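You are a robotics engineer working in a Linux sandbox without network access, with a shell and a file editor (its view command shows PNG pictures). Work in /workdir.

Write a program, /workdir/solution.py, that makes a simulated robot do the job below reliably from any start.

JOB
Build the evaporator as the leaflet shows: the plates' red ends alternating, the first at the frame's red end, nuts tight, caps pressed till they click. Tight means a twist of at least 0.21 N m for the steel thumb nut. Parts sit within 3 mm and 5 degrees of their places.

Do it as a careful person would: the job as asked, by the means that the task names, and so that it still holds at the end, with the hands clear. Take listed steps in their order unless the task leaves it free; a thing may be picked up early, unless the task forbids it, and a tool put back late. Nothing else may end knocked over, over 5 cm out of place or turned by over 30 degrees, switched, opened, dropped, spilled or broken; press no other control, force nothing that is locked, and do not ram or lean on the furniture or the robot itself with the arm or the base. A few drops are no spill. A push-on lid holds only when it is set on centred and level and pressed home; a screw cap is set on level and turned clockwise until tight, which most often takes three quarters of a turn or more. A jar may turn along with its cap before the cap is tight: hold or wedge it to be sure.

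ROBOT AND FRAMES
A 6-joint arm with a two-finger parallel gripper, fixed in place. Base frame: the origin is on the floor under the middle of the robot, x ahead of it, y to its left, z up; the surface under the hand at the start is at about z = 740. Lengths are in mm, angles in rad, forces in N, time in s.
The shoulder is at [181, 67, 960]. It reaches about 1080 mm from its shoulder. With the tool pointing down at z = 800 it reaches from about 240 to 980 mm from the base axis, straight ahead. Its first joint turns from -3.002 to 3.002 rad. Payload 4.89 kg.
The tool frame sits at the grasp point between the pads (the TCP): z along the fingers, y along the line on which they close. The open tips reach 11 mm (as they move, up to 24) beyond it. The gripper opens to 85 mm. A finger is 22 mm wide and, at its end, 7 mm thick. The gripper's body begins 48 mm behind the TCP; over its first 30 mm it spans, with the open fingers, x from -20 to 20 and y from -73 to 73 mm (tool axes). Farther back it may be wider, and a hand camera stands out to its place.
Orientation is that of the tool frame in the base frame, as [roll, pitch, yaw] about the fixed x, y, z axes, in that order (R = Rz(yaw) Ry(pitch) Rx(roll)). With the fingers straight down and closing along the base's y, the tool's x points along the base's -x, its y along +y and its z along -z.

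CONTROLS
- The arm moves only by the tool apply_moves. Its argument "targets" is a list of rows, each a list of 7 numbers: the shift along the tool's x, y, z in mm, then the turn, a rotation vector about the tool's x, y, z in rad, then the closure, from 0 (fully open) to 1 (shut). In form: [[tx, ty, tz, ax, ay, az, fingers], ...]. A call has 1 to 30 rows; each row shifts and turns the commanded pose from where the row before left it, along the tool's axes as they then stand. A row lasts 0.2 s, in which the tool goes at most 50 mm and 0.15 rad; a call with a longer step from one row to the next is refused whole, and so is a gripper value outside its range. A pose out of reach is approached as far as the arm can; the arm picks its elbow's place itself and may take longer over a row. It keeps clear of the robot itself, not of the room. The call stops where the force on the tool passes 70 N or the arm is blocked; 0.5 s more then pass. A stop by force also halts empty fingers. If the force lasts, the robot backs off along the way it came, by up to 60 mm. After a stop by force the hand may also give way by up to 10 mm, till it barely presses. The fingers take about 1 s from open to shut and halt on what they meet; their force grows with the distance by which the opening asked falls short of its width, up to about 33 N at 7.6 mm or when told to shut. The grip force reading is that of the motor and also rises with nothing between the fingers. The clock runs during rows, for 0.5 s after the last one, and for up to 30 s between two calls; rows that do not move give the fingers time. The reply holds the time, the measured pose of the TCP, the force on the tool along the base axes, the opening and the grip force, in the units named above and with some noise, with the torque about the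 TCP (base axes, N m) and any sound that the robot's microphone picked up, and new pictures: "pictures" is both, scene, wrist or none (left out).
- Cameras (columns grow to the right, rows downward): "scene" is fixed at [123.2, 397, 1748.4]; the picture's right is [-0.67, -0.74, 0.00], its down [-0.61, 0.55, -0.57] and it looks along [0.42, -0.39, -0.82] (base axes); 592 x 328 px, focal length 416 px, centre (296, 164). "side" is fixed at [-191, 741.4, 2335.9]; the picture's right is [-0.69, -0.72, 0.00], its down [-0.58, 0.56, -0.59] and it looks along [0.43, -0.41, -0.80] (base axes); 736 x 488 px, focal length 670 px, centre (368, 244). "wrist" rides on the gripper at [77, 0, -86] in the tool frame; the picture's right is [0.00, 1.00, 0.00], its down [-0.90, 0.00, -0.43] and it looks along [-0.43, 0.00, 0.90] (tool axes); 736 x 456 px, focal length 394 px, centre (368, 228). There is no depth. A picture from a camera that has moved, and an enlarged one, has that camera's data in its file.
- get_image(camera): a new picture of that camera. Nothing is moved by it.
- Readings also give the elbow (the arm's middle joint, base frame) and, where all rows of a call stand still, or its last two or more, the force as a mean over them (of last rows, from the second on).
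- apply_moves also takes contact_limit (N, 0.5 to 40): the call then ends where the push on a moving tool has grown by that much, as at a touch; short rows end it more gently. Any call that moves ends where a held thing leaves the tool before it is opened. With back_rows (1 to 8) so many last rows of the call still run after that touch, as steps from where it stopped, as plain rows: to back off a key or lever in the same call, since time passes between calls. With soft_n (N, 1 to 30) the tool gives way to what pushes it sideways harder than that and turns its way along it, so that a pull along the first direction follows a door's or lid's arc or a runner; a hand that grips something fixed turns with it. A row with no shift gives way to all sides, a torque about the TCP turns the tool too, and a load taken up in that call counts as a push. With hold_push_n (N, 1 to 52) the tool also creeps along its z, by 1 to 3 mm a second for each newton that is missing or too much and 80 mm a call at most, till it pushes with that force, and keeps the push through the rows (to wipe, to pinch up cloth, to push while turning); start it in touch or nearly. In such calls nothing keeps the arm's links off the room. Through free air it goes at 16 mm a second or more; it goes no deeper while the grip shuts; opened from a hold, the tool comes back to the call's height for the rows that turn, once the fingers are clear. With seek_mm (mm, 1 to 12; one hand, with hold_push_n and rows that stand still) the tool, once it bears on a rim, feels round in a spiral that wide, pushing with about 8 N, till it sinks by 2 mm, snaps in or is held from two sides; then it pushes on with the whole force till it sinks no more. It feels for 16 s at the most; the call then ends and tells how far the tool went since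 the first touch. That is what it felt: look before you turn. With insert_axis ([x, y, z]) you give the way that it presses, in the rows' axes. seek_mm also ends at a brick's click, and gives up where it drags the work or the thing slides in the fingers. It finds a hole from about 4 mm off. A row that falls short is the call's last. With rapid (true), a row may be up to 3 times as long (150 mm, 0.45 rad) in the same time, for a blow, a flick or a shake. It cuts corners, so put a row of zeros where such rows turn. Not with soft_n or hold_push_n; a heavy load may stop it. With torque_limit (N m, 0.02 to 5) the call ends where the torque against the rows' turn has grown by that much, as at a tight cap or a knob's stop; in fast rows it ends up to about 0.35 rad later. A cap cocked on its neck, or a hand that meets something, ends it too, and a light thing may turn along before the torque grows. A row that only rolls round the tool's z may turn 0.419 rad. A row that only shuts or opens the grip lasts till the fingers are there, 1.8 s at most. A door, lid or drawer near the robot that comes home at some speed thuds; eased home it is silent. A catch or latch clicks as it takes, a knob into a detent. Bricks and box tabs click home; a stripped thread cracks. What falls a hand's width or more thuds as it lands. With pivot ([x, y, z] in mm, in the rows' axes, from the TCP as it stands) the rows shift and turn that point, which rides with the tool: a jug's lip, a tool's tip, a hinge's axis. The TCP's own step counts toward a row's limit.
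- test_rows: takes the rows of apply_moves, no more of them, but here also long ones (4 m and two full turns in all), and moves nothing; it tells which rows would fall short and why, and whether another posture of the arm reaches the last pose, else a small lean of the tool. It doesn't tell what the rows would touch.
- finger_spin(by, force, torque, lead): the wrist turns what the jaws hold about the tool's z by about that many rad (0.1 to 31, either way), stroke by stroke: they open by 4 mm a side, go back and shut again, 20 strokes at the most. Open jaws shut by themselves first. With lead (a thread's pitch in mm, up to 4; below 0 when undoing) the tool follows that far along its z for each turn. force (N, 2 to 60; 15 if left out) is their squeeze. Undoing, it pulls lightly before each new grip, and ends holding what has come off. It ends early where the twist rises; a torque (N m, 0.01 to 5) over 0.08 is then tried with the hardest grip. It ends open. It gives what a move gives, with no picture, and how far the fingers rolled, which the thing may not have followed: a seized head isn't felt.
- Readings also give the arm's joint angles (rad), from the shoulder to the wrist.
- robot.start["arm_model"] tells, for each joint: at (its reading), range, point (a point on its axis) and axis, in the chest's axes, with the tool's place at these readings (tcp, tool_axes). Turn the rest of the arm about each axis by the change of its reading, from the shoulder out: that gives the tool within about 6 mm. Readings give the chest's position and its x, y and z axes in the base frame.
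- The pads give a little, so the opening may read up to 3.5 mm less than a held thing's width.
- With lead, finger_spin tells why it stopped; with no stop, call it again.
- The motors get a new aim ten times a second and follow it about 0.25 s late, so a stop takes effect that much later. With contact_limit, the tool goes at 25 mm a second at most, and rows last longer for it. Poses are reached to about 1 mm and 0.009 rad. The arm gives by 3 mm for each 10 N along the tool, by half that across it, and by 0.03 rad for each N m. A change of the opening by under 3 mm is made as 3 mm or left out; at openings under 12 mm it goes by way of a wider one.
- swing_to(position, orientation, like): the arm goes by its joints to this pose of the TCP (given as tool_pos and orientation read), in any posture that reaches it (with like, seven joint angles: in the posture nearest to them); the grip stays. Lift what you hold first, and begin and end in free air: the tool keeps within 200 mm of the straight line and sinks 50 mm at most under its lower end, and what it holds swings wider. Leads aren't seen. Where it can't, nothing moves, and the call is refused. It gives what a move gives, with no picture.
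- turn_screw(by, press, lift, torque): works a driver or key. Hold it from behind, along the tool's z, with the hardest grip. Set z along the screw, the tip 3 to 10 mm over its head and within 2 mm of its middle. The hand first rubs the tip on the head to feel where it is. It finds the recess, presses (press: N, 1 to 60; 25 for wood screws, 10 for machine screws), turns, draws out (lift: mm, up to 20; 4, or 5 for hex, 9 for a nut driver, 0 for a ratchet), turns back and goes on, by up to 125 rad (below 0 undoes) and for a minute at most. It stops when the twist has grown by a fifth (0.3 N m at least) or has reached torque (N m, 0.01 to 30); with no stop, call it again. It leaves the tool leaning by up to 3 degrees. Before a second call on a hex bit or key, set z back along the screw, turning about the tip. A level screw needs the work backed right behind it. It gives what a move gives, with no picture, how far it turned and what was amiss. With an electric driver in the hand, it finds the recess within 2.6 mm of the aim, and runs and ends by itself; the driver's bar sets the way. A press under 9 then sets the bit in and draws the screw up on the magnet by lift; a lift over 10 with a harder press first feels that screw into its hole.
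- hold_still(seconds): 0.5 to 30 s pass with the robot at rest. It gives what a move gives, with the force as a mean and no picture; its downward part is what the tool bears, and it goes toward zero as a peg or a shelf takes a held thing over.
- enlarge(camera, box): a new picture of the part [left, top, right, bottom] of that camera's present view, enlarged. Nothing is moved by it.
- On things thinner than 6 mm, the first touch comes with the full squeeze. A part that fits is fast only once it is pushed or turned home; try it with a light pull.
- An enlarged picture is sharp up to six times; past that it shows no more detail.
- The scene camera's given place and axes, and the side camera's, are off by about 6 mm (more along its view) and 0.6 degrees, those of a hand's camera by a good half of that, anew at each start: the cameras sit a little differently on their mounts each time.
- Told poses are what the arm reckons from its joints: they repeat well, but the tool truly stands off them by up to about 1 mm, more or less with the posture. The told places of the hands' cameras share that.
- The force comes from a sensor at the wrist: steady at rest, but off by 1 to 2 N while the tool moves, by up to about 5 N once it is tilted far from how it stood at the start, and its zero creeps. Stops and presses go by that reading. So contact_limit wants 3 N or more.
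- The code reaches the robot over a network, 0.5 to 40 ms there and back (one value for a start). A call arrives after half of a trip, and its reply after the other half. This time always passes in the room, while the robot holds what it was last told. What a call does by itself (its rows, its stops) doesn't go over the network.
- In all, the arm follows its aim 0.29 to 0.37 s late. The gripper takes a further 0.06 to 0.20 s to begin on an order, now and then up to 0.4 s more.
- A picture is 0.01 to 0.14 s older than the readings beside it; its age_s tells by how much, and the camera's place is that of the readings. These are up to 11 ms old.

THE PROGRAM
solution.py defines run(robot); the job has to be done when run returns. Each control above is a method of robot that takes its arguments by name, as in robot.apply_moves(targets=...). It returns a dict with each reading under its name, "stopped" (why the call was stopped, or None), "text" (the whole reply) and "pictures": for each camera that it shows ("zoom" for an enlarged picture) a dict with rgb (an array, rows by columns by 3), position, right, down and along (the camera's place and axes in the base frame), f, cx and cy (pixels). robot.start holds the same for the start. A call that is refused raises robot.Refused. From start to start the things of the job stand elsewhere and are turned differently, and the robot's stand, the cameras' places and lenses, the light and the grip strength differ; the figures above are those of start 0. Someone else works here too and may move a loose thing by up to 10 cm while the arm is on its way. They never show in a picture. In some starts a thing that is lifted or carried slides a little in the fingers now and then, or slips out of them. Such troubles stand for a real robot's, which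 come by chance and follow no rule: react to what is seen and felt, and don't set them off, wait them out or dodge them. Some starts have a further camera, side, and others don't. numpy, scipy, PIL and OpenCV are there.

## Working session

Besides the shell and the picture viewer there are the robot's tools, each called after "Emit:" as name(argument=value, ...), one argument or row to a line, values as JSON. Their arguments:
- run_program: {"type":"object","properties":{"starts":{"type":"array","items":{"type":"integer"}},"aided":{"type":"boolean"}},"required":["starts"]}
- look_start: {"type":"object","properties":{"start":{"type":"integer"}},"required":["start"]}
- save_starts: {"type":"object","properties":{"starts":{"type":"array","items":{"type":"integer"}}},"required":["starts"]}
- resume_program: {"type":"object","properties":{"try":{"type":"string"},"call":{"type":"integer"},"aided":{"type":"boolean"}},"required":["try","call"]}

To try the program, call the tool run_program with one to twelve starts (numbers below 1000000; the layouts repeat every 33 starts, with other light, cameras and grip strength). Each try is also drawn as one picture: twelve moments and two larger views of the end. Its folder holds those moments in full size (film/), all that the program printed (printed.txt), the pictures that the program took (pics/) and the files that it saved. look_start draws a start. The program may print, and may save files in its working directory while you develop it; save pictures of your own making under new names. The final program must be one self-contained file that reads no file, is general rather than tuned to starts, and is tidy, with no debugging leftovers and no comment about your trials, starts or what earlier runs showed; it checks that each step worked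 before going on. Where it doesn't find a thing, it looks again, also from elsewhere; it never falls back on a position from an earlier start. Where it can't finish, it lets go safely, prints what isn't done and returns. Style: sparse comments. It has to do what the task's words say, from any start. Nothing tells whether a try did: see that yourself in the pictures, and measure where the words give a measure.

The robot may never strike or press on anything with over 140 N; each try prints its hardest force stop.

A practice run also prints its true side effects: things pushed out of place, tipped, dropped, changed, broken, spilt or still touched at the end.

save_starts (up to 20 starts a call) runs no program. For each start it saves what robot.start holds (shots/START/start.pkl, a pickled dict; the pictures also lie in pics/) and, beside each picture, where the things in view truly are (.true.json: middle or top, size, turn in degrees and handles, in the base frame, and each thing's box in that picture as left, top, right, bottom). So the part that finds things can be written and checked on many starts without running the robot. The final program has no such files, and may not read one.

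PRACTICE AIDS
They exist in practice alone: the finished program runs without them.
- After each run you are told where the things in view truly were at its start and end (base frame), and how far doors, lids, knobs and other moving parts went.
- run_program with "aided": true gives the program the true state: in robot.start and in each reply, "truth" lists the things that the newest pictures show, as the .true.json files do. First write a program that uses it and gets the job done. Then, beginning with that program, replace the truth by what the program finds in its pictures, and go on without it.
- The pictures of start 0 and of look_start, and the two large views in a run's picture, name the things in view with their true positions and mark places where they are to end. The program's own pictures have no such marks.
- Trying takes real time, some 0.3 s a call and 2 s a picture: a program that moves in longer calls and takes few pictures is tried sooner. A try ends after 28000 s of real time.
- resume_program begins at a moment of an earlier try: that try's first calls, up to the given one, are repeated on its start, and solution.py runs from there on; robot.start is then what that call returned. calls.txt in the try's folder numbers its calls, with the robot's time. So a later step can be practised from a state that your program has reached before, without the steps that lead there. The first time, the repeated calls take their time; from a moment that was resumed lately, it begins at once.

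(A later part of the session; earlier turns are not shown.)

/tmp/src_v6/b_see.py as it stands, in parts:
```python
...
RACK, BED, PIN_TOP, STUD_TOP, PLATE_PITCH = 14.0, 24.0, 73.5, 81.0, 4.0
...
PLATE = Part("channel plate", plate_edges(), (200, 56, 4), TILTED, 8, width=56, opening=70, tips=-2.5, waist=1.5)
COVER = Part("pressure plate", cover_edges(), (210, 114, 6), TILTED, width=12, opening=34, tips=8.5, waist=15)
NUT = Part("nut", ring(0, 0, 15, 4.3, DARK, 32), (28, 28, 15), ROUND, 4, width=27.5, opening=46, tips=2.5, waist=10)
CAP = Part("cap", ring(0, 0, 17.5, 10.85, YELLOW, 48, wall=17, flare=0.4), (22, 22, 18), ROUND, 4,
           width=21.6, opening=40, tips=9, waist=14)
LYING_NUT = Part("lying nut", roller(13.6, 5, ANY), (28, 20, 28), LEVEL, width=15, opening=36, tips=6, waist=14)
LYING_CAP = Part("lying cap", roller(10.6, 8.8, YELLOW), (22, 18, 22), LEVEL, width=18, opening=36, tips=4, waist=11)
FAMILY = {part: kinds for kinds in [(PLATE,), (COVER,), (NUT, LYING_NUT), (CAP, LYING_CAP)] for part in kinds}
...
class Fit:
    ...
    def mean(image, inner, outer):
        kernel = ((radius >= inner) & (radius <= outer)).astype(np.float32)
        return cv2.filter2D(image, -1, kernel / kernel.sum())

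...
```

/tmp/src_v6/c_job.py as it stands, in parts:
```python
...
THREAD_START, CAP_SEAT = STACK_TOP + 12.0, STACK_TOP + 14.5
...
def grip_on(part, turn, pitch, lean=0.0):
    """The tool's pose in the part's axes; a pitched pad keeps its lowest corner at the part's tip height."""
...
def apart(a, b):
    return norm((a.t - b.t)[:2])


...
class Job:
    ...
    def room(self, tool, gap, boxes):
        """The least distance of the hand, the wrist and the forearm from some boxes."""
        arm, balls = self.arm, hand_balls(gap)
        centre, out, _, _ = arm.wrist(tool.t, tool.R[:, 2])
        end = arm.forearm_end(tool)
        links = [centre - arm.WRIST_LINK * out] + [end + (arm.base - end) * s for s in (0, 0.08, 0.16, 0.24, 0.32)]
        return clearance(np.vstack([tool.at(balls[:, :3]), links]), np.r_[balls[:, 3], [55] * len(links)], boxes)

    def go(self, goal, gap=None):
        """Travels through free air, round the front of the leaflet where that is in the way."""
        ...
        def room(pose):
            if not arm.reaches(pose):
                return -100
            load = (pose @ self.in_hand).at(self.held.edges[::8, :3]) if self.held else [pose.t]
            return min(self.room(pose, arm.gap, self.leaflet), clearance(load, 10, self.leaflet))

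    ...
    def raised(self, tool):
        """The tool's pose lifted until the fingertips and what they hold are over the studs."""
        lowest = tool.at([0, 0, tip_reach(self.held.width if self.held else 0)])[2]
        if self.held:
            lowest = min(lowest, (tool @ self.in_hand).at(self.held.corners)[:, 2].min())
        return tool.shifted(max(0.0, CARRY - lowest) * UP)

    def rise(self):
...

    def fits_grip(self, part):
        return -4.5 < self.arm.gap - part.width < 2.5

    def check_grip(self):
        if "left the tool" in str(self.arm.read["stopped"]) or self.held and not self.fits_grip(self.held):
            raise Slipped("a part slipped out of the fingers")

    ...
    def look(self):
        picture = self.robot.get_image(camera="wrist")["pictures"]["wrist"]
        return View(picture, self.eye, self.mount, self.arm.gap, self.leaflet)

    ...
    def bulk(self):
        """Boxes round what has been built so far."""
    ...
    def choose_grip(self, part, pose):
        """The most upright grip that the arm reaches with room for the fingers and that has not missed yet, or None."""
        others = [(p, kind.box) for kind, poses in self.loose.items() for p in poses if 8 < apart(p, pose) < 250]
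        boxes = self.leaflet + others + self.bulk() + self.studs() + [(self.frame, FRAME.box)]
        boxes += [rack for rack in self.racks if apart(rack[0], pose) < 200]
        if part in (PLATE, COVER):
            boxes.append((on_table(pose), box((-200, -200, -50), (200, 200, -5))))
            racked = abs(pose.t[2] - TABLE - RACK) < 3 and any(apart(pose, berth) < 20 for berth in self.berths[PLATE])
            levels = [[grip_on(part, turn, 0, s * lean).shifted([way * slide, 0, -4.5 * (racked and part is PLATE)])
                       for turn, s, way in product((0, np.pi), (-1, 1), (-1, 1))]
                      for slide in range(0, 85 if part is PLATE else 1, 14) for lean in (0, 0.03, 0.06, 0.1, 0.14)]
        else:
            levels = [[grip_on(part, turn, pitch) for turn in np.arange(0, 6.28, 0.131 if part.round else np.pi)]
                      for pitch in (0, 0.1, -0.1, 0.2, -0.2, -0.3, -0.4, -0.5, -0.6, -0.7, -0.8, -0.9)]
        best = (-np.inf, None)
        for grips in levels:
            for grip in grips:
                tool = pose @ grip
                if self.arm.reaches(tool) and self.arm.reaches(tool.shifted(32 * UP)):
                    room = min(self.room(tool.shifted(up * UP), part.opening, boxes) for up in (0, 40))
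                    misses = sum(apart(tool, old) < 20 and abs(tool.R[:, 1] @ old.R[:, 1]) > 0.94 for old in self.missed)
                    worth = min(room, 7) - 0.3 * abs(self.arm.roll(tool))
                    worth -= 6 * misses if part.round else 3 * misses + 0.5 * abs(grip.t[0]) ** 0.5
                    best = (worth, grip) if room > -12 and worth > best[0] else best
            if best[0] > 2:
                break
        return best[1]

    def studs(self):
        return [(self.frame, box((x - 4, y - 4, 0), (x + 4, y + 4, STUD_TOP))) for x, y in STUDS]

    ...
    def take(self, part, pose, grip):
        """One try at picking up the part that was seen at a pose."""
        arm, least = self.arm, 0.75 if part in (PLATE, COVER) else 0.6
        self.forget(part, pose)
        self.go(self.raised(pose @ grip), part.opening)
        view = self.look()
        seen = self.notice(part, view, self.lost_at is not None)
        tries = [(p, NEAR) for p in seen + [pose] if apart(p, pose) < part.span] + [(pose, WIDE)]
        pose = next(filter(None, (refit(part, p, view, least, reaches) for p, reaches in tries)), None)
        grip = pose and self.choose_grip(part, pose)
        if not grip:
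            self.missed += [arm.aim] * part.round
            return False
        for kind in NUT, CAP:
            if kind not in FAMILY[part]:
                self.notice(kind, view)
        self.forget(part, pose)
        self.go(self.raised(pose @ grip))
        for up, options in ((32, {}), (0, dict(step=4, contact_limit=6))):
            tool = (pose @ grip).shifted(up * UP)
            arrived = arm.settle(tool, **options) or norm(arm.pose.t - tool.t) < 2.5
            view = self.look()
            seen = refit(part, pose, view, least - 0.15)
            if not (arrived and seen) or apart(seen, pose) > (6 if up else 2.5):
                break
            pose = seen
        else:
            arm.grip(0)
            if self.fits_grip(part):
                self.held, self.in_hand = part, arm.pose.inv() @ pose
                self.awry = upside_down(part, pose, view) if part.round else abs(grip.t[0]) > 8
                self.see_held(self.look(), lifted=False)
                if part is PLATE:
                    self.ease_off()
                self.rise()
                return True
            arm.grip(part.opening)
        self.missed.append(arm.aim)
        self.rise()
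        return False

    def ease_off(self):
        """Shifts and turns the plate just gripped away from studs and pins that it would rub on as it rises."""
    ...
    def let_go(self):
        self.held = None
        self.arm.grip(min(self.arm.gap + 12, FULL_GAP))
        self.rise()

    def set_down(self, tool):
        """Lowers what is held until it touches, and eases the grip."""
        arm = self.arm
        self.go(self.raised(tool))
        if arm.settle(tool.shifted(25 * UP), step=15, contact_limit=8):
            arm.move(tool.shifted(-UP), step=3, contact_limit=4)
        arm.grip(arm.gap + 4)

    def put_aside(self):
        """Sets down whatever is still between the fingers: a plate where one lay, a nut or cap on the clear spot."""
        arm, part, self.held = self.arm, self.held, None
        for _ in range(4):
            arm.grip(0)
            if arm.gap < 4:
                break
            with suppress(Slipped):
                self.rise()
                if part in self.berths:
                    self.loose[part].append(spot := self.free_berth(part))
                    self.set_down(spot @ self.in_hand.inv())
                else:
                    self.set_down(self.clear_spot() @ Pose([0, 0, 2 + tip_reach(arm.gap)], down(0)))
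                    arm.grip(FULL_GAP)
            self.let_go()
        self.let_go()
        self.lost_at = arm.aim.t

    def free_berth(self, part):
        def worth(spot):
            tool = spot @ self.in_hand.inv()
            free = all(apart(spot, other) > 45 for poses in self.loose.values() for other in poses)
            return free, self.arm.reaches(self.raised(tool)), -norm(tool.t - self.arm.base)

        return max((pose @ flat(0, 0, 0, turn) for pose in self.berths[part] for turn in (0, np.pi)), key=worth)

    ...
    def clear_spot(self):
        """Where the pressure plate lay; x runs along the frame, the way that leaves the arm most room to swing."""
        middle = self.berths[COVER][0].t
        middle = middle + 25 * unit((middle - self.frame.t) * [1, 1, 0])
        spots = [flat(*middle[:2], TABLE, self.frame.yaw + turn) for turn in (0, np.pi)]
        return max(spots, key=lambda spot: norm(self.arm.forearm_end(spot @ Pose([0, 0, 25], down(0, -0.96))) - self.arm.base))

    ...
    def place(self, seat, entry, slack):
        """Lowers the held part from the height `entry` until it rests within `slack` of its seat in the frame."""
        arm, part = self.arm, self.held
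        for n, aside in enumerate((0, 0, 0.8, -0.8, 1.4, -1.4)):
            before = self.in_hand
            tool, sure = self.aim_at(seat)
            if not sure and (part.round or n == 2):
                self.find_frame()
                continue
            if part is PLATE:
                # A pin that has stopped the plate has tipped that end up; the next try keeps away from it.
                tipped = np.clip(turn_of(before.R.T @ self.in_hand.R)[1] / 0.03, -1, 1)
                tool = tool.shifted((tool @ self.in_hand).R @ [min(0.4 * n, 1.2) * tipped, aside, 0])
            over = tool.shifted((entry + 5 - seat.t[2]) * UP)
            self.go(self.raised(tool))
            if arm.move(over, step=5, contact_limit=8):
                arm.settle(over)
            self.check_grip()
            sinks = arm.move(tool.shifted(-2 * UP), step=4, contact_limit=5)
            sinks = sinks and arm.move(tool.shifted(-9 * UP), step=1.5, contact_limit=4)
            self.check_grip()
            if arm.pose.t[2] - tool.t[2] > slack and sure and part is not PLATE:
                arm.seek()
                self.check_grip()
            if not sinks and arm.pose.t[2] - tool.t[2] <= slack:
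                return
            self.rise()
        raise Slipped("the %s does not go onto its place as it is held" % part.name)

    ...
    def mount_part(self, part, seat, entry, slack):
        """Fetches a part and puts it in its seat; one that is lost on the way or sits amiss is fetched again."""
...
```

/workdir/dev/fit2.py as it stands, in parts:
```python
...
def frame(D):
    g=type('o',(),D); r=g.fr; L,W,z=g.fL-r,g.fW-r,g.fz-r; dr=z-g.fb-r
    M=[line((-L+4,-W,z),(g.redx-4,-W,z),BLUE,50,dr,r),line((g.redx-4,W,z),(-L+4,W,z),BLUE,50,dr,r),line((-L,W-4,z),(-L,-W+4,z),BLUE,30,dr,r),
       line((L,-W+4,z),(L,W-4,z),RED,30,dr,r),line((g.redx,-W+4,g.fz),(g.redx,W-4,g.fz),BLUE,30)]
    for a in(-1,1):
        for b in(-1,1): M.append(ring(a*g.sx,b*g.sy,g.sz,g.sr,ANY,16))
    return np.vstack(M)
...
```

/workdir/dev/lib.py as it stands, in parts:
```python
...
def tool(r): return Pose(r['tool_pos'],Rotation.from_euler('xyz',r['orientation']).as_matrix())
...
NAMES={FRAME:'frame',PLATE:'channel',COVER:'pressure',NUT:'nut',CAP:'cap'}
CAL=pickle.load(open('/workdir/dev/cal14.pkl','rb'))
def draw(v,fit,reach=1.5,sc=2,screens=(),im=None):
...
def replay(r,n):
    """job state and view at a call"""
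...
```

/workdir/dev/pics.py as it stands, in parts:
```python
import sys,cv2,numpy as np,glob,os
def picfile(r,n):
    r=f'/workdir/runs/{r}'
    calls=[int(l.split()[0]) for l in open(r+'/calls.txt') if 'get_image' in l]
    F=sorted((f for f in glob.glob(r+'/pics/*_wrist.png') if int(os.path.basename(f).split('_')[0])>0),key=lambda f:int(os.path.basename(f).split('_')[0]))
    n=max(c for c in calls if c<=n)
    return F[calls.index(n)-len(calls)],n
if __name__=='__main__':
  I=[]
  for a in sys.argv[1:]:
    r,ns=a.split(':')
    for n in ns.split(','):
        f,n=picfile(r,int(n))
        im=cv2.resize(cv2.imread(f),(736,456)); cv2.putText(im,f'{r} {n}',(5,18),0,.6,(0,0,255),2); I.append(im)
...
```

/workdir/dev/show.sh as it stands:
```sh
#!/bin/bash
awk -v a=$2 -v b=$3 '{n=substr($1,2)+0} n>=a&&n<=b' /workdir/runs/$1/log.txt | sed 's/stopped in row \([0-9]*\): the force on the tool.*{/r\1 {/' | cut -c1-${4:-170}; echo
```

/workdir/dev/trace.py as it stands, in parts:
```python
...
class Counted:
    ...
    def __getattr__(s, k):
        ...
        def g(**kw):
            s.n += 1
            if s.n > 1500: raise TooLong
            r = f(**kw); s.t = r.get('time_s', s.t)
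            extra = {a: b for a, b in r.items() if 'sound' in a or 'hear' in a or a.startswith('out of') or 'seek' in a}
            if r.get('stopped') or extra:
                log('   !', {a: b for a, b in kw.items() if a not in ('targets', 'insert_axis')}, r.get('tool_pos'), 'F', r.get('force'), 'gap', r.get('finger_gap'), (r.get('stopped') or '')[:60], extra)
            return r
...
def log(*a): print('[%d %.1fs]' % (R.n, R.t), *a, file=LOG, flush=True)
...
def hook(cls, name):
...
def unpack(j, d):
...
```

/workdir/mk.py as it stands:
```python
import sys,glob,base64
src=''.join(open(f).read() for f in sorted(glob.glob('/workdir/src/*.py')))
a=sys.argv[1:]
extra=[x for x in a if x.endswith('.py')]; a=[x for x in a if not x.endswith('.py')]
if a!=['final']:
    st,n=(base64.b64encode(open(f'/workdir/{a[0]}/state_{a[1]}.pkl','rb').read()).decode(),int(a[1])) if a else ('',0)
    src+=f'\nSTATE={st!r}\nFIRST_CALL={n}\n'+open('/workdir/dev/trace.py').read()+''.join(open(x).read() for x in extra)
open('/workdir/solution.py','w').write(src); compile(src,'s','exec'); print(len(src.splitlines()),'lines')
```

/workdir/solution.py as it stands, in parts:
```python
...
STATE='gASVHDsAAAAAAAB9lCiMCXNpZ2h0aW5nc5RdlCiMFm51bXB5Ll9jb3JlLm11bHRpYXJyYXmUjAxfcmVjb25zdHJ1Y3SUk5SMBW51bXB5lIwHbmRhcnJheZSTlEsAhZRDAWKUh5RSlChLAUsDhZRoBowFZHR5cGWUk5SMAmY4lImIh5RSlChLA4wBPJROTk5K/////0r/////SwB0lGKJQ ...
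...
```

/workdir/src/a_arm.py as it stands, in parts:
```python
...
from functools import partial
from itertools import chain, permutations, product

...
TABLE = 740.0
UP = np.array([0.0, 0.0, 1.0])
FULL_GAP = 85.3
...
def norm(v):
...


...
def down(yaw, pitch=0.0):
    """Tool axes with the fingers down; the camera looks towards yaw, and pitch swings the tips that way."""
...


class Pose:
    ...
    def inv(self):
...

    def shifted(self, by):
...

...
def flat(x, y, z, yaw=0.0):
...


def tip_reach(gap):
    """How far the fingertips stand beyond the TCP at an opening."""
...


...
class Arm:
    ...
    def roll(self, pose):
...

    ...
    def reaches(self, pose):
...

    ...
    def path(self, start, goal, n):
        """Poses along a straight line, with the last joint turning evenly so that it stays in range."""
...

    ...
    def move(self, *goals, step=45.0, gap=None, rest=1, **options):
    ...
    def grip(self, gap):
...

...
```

View /workdir/m1.png

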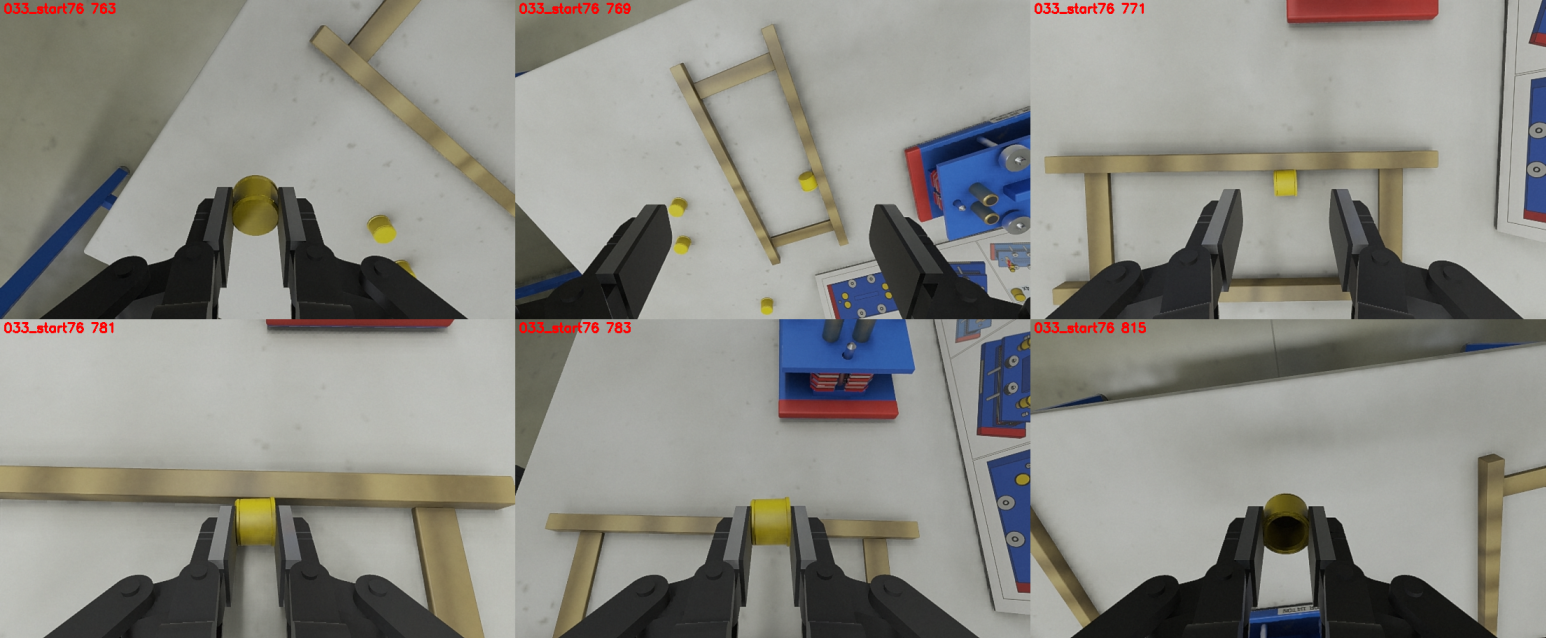

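```bash
cd /workdir && python - <<'E'
def sub(p, pairs):
    s=open(p).read()
    for a,b in pairs:
        assert s.count(a)==1,(s.count(a),a)
        s=s.replace(a,b)
    open(p,'w').write(s)
sub('src/a_arm.py',[("chain, permutations, product","chain, permutations, product, takewhile")])
sub('src/b_see.py',[("width=15, opening=36, tips=6","width=15, opening=37, tips=6"),("width=18, opening=36, tips=4","width=18, opening=31, tips=4")])
sub('src/c_job.py',[
("        return -4.5 < self.arm.gap - part.width < 2.5\n",
 "        return part.width - 4.5 < self.arm.gap < max(part.width, part.height) + 2.5\n"),
("""    def fits_grip(self, part):""",
'''    def bring_in(self):
        """Carries a nut or cap low over the table towards the frame, so that it has not far to fall."""
        start, boxes = self.arm.aim.shifted(30 * UP), self.leaflet + self.bulk() + self.studs()
        way = (start.shifted((self.frame.t - start.t) * [s, s, 0]) for s in np.arange(0, 1, 0.04))
        free = list(takewhile(lambda pose: self.arm.reaches(pose) and self.room(pose, self.arm.gap, boxes) > 40, way))
        if free:
            self.arm.move(start, start, free[-1])
            self.check_grip()

    def fits_grip(self, part):'''),
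("""            levels = [[grip_on(part, turn, pitch) for turn in np.arange(0, 6.28, 0.131 if part.round else np.pi)]
                      for pitch in (0, 0.1, -0.1, 0.2, -0.2, -0.3, -0.4, -0.5, -0.6, -0.7, -0.8, -0.9)]
""",
"""            levels = [[grip_on(part, turn, pitch) for turn in np.arange(0, 6.28, 0.131 if part.round else np.pi / 2)]
                      for pitch in (0, 0.1, -0.1, 0.2, -0.2, -0.3, -0.4, -0.5, -0.6, -0.7, -0.8, -0.9)]
            if not part.round:
                # One that has rolled against a rack can be taken by the top of its faces.
                levels.insert(5, [grip_on(part, turn, pitch).shifted((RACK + 1.5 - part.tips) * UP)
                                  for turn in (0, np.pi) for pitch in (0, -0.2)])
"""),
("""                    misses = sum(apart(tool, old) < 20 and abs(tool.R[:, 1] @ old.R[:, 1]) > 0.94 for old in self.missed)
""",
"""                    misses = sum(norm((tool.t - old.t) * [1, 1, 3]) < 20 and abs(tool.R[:, 1] @ old.R[:, 1]) > 0.94
                                 for old in self.missed)
"""),
("""        self.go(self.raised(pose @ grip), part.opening)
        view = self.look()
""","""        tool = pose @ grip
        self.go(self.raised(tool), part.opening)
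        view = self.look()
"""),
("            self.missed += [arm.aim] * part.round\n","            self.missed += [tool] * part.round\n"),
("""            arm.grip(0)
            if self.fits_grip(part):
                self.held, self.in_hand = part, arm.pose.inv() @ pose
""","""            arm.grip(part.width - 6 if part.round else 0)
            if self.fits_grip(part):
                self.held, self.in_hand = part, arm.pose.inv() @ pose
"""),
("""                    self.ease_off()
                self.rise()
""","""                    self.ease_off()
                elif part is not COVER:
                    self.bring_in()
                self.rise()
"""),
("        self.missed.append(arm.aim)\n","        self.missed.append(tool)\n"),
("a plate where one lay, a nut or cap on the clear spot.","a plate where one lay, a nut or cap inside a rack."),
("""                    self.set_down(self.clear_spot() @ Pose([0, 0, 2 + tip_reach(arm.gap)], down(0)))
""","""                    self.set_down(self.in_rack())
"""),
("""    def free_berth(self, part):""",
'''    def in_rack(self):
        """The tool's pose with the fingertips in the middle of the nearer rack, whose rails keep a part from rolling off."""
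        nearest = min(self.berths[PLATE], key=partial(apart, self.arm.aim))
        middle = np.mean([pose.t for pose in self.berths[PLATE] if apart(pose, nearest) < 300], 0)
        tools = (Pose([*middle[:2], TABLE + 2 + tip_reach(self.arm.gap)], down(nearest.yaw + turn)) for turn in (0, np.pi))
        return min(tools, key=lambda tool: abs(self.arm.roll(tool)))

    def free_berth(self, part):'''),
("            if arm.move(over, step=5, contact_limit=8):\n","            if arm.move(over, step=5, gap=0, contact_limit=8):\n"),
])
E
cat > dev/x7.py <<'E'

LAST_STEP = unpack(Job.__new__(Job), pickle.loads(base64.b64decode(STATE))) + 1
E
python - <<'E'
import sys; sys.path.insert(0,'/workdir/dev')
from lib import *
j,v=replay('032_start77',856)
pose=flat(413.3,-659.9,740,np.radians(114.5))
for k in range(5):
    g=j.choose_grip(LYING_CAP,pose); t=pose@g
    print(g.t, g.R[:,1], g.R[:,2]); j.missed.append(t)
E
python mk.py runs/032_start77 827 dev/x7.py
```

```text
[-0.   -8.17 30.32] [ 1. -0.  0.] [ 0.    0.39 -0.92]
[ 0.    0.   39.42] [-0. -1.  0.] [ 0.  0. -1.]
[-0.   -8.17 30.32] [ 1. -0.  0.] [ 0.    0.39 -0.92]
[ 0.    0.   39.42] [-0. -1.  0.] [ 0.  0. -1.]
[ 0.   12.97 29.96] [-1.  0.  0.] [-0.   -0.56 -0.83]
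1548 lines
```

```bash
cd /workdir && cat > dev/x8.py <<'E'

FIRST_CALL = 849
@hook(Job, 'fetch')
def _(s, f, part):
    if not getattr(s, 'once', 0):
        s.once = 1; s.lost_at = s.arm.aim.t; s.loose[CAP] = []
    f()
E
python mk.py runs/032_start77 827 dev/x7.py dev/x8.py
```

```text
1555 lines
```

Emit:
resume_program(
  try="runs/032_start77",
  call=849,
)

```text
start 77: the program ran to its end; ended at 1477 s after 108 calls; force stops 0; side effects: none; picture: runs/034_start77/film.png
truly, at the start (base frame, mm): evaporator frame middle [536.0, -534.0, 780.0], turned -122.0 degrees; channel plate middle [576.0, -245.0, 756.0], turned -122.0 degrees; channel plate middle [227.0, -598.0, 756.0], turned -133.0 degrees; channel plate middle [645.0, -291.0, 756.0], turned -123.0 degrees; channel plate middle [289.0, -654.0, 756.0], turned -134.0 degrees; channel plate middle [714.0, -337.0, 756.0], turned -122.0 degrees; channel plate middle [350.0, -710.0, 756.0], turned -133.0 degrees; channel plate middle [784.0, -383.0, 756.0], turned -123.0 degrees; channel plate middle [411.0, -766.0, 756.0], turned -134.0 degrees; blue pressure plate middle [398.0, -423.0, 756.0], turned -146.0 degrees; steel thumb nut middle [799.0, -78.0, 748.0], turned 84.0 degrees; steel thumb nut middle [792.0, -170.0, 748.0], turned 123.0 degrees; steel thumb nut middle [934.0, -303.0, 748.0], turned -104.0 degrees; steel thumb nut middle [999.0, -291.0, 748.0], turned 136.0 degrees; yellow port cap middle [250.0, -859.0, 749.0], turned 67.0 degrees; yellow port cap middle [236.0, -799.0, 749.0], turned -4.0 degrees
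truly, at the end (base frame, mm): evaporator frame middle [536.0, -534.0, 780.0], turned -122.0 degrees; channel plate middle [536.0, -534.0, 766.0], turned -122.0 degrees; channel plate middle [536.0, -535.0, 769.0], turned 58.0 degrees; channel plate middle [536.0, -535.0, 773.0], turned -122.0 degrees; channel plate middle [536.0, -535.0, 776.0], turned 58.0 degrees; channel plate middle [536.0, -534.0, 780.0], turned -122.0 degrees; channel plate middle [536.0, -535.0, 784.0], turned 58.0 degrees; channel plate middle [536.0, -535.0, 788.0], turned -122.0 degrees; channel plate middle [536.0, -535.0, 792.0], turned 58.0 degrees; blue pressure plate middle [536.0, -534.0, 810.0], turned -122.0 degrees; steel thumb nut middle [515.0, -482.0, 808.0], turned 52.0 degrees; steel thumb nut middle [558.0, -587.0, 808.0], turned 99.0 degrees; steel thumb nut middle [480.0, -538.0, 808.0], turned 57.0 degrees; steel thumb nut middle [593.0, -531.0, 808.0], turned 100.0 degrees; yellow port cap middle [250.0, -859.0, 749.0], turned 67.0 degrees; yellow port cap middle [511.0, -599.0, 820.0], turned -66.0 degrees
The evaporator is built.
957 search cap@849+9 miss lying@865 search cap@865+2 standup lying cap@878 standup cap@907
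```

```bash
cd /workdir && dev/show.sh 034_start77 849 960 | cut -c1-220 | grep -v "frame True"; python dev/pics.py 034_start77:860,863,865,873,876,893
```

```text
[849 0.0s] STEP cap 2
[858 1314.1s] SEARCHED cap 9 [('cap', '[ 375.4 -913.5  740. ] y0.0 tilt0.0'), ('cap', '[ 250.  -862.1  740. ] y-0.0 tilt0.0'), ('lying cap', '[ 414.1 -659.5  740. ] y119.
[858 1314.1s]  take lying cap [ 414.1 -659.5  740. ] y119.5 tilt0.0
[865 1327.5s]  take -> False share 0.52 n 23 firm 3 z 740.0 gap 31.1 lean 0.40 roll -1.57
[867 1330.6s] SEARCHED cap 2 [('cap', '[ 375.4 -913.5  740. ] y0.0 tilt0.0'), ('cap', '[ 250.2 -862.2  740. ] y0.0 tilt0.0'), ('lying cap', '[ 413.4 -660.   740. ] y114.4
[867 1330.6s]  take lying cap [ 413.4 -660.   740. ] y114.4 tilt0.0
[876 1345.6s]    held False share 0.80 n 12 firm 2 z 740.2 moved [0.0, 0.0, 0.0] [0. 0. 0.] gap 21.2
[878 1348.9s]  take -> True share 0.80 n 12 firm 2 z 740.2 gap 21.2 lean 0.10 roll 1.39
[878 1348.9s] STAND UP lying cap
[881 1358.0s]    ! {'contact_limit': 4} [377.8, -411.5, 768.4] F [-0.1, 1.2, 1.4] gap 21.2 r10 {}
[891 1376.8s]    ! {'contact_limit': 4} [384.7, -398.3, 769.3] F [-2.2, -0.4, -0.4] gap 20.0 r6 {}
[893 1379.6s]   tip True True
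[894 1381.5s]  take cap [ 377.7 -409.2  740. ] y-121.9 tilt0.0
[905 1394.2s]    held True share 1.00 n 21 firm 4 z 740.1 moved [-0.36, 0.43, -0.0] [-0. -0.  0.] gap 20.9
[907 1397.8s]  take -> True share 1.00 n 21 firm 4 z 740.1 gap 20.9 lean 0.01 roll 0.06
[907 1397.8s] STAND UP cap
[909 1401.0s]    ! {'contact_limit': 8} [378.4, -410.3, 848.0] F [-0.7, 0.5, 0.6] gap 14.4 stopped in row 3: the held thing left the tool; the commande {}
[921 1422.7s]    ! {'contact_limit': 4} [385.1, -397.0, 767.7] F [-2.2, -0.4, 0.0] gap 21.2 r6 {}
[923 1425.5s]   tip False True
[930 1440.5s]    ! {'contact_limit': 4} [384.7, -398.5, 767.5] F [-2.1, -0.3, 0.0] gap 20.9 r6 {}
[932 1443.1s]   tip True True
[933 1445.0s]  take cap [ 377.7 -409.2  740. ] y-121.9 tilt0.0
[942 1455.6s]    held True share 1.00 n 21 firm 4 z 740.1 moved [-0.45, 0.4, -0.0] [-0. -0.  0.] gap 21.2
[944 1459.1s]  take -> True share 1.00 n 21 firm 4 z 740.1 gap 21.2 lean 0.00 roll 0.05
[946 1461.0s]    held True share 1.00 n 21 firm 4 z 849.7 moved [0.02, -0.02, -0.1] [ 0.  0. -0.] gap 21.2
[946 1461.0s]    post share 1.00 n 32 firm 16 z 740.0 off [-0.2, 1.29, 0.0]
[950 1467.5s]    ! {'contact_limit': 5} [511.2, -600.6, 844.8] F [-1.1, 1.1, 1.5] gap 21.2 r8 {}
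[950 1467.5s]  placed: over by [-0.   0.5  1.5] F [-1.1  1.1  1.5]
[951 1470.4s]    ! {'contact_limit': 17} [511.0, -600.2, 843.4] F [-0.5, 0.6, 0.8] gap 21.2 r12 {'heard': 'snap'}
[954 1473.0s]  seated True share 0.81 n 39 firm 13 z 810.5 [-1.3 -1.  -0. ] r[-0.  0.  0.]
[954 1473.0s]  sounds ['snap']
[957 1476.8s] END
```

View /workdir/m1.png

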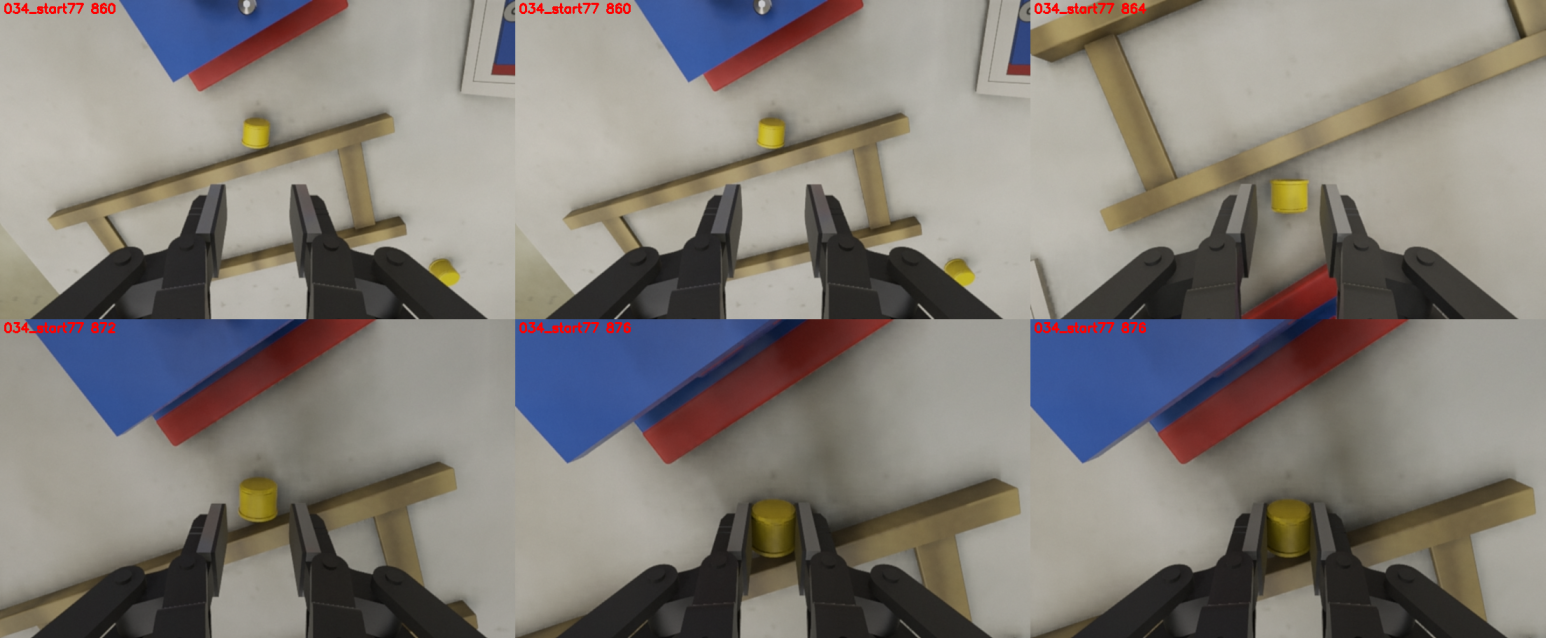

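```bash
cd /workdir && python - <<'E'
exec(open('/dev/stdin').read()) if 0 else None
p='src/c_job.py'; s=open(p).read()
a="""            arm.move(tool.shifted(-UP), step=3, contact_limit=4)
        arm.grip(arm.gap + 4)
"""
assert s.count(a)==1
s=s.replace(a,"""            arm.move(tool.shifted(-UP), step=3, contact_limit=4)
        self.check_grip()
        arm.grip(arm.gap + 4)
""")
open(p,'w').write(s)
E
cat > dev/sub.py <<'E'
def sub(p, pairs):
    p='/workdir/'+p; s=open(p).read()
    for a,b in pairs:
        assert s.count(a)==1,(s.count(a),a)
        s=s.replace(a,b)
    open(p,'w').write(s)
E
cat > dev/x9.py <<'E'

DROP = dict(n=None, job=None, rng=None)
Job.tighten = lambda s: None
Job.add_nut = lambda s, stud: s.mount_part(NUT, flat(*stud, THREAD_START), STUD_TOP, 7)
@hook(Job, 'mount_part')
def _(s, f, part, *a):
    DROP['rng'] = DROP['rng'] or np.random.default_rng(int(abs(s.frame.t[0]) * 1000))
    if not part.round: return f()
    DROP.update(n=int(DROP['rng'].integers(0, 30)), job=s); BRIEF.append('|')
    try: f()
    except Failed as e:
        BRIEF.append('FAILED %s@%d' % (e, R.n)); log('FAILED', e); s.built.append((part, a[0])); s.lost_at = None
        s.held = None; s.let_go()
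    DROP['n'] = None
_rows = Arm.rows
def rows(s, rows, **o):
    j = DROP['job']
    if DROP['n'] is not None and j.held:
        k = DROP['n']
        if k < len(rows):
            DROP['n'] = None; BRIEF.append('d%d' % DROP.get('gone', 0) if 0 else 'drop'); log('DROP at row', k, 'of', len(rows), s.pose.t)
            rows = [list(r[:6]) + [r[6] if i < k else 1 - (j.held.width + 7) / FULL_GAP] for i, r in enumerate(rows[:k + 5])]
            _rows(s, rows + [[0] * 6 + [rows[-1][6]]] * 2); s.aim = s.pose
            log('DROPPED', s.pose.t); raise Slipped
        DROP['n'] -= len(rows)
    return _rows(s, rows, **o)
Arm.rows = rows
E
sed -i 's/if s.n > 1500: raise TooLong/if s.n > 2500: raise TooLong/' dev/trace.py; python mk.py dev/x9.py
```

```text
1574 lines
```

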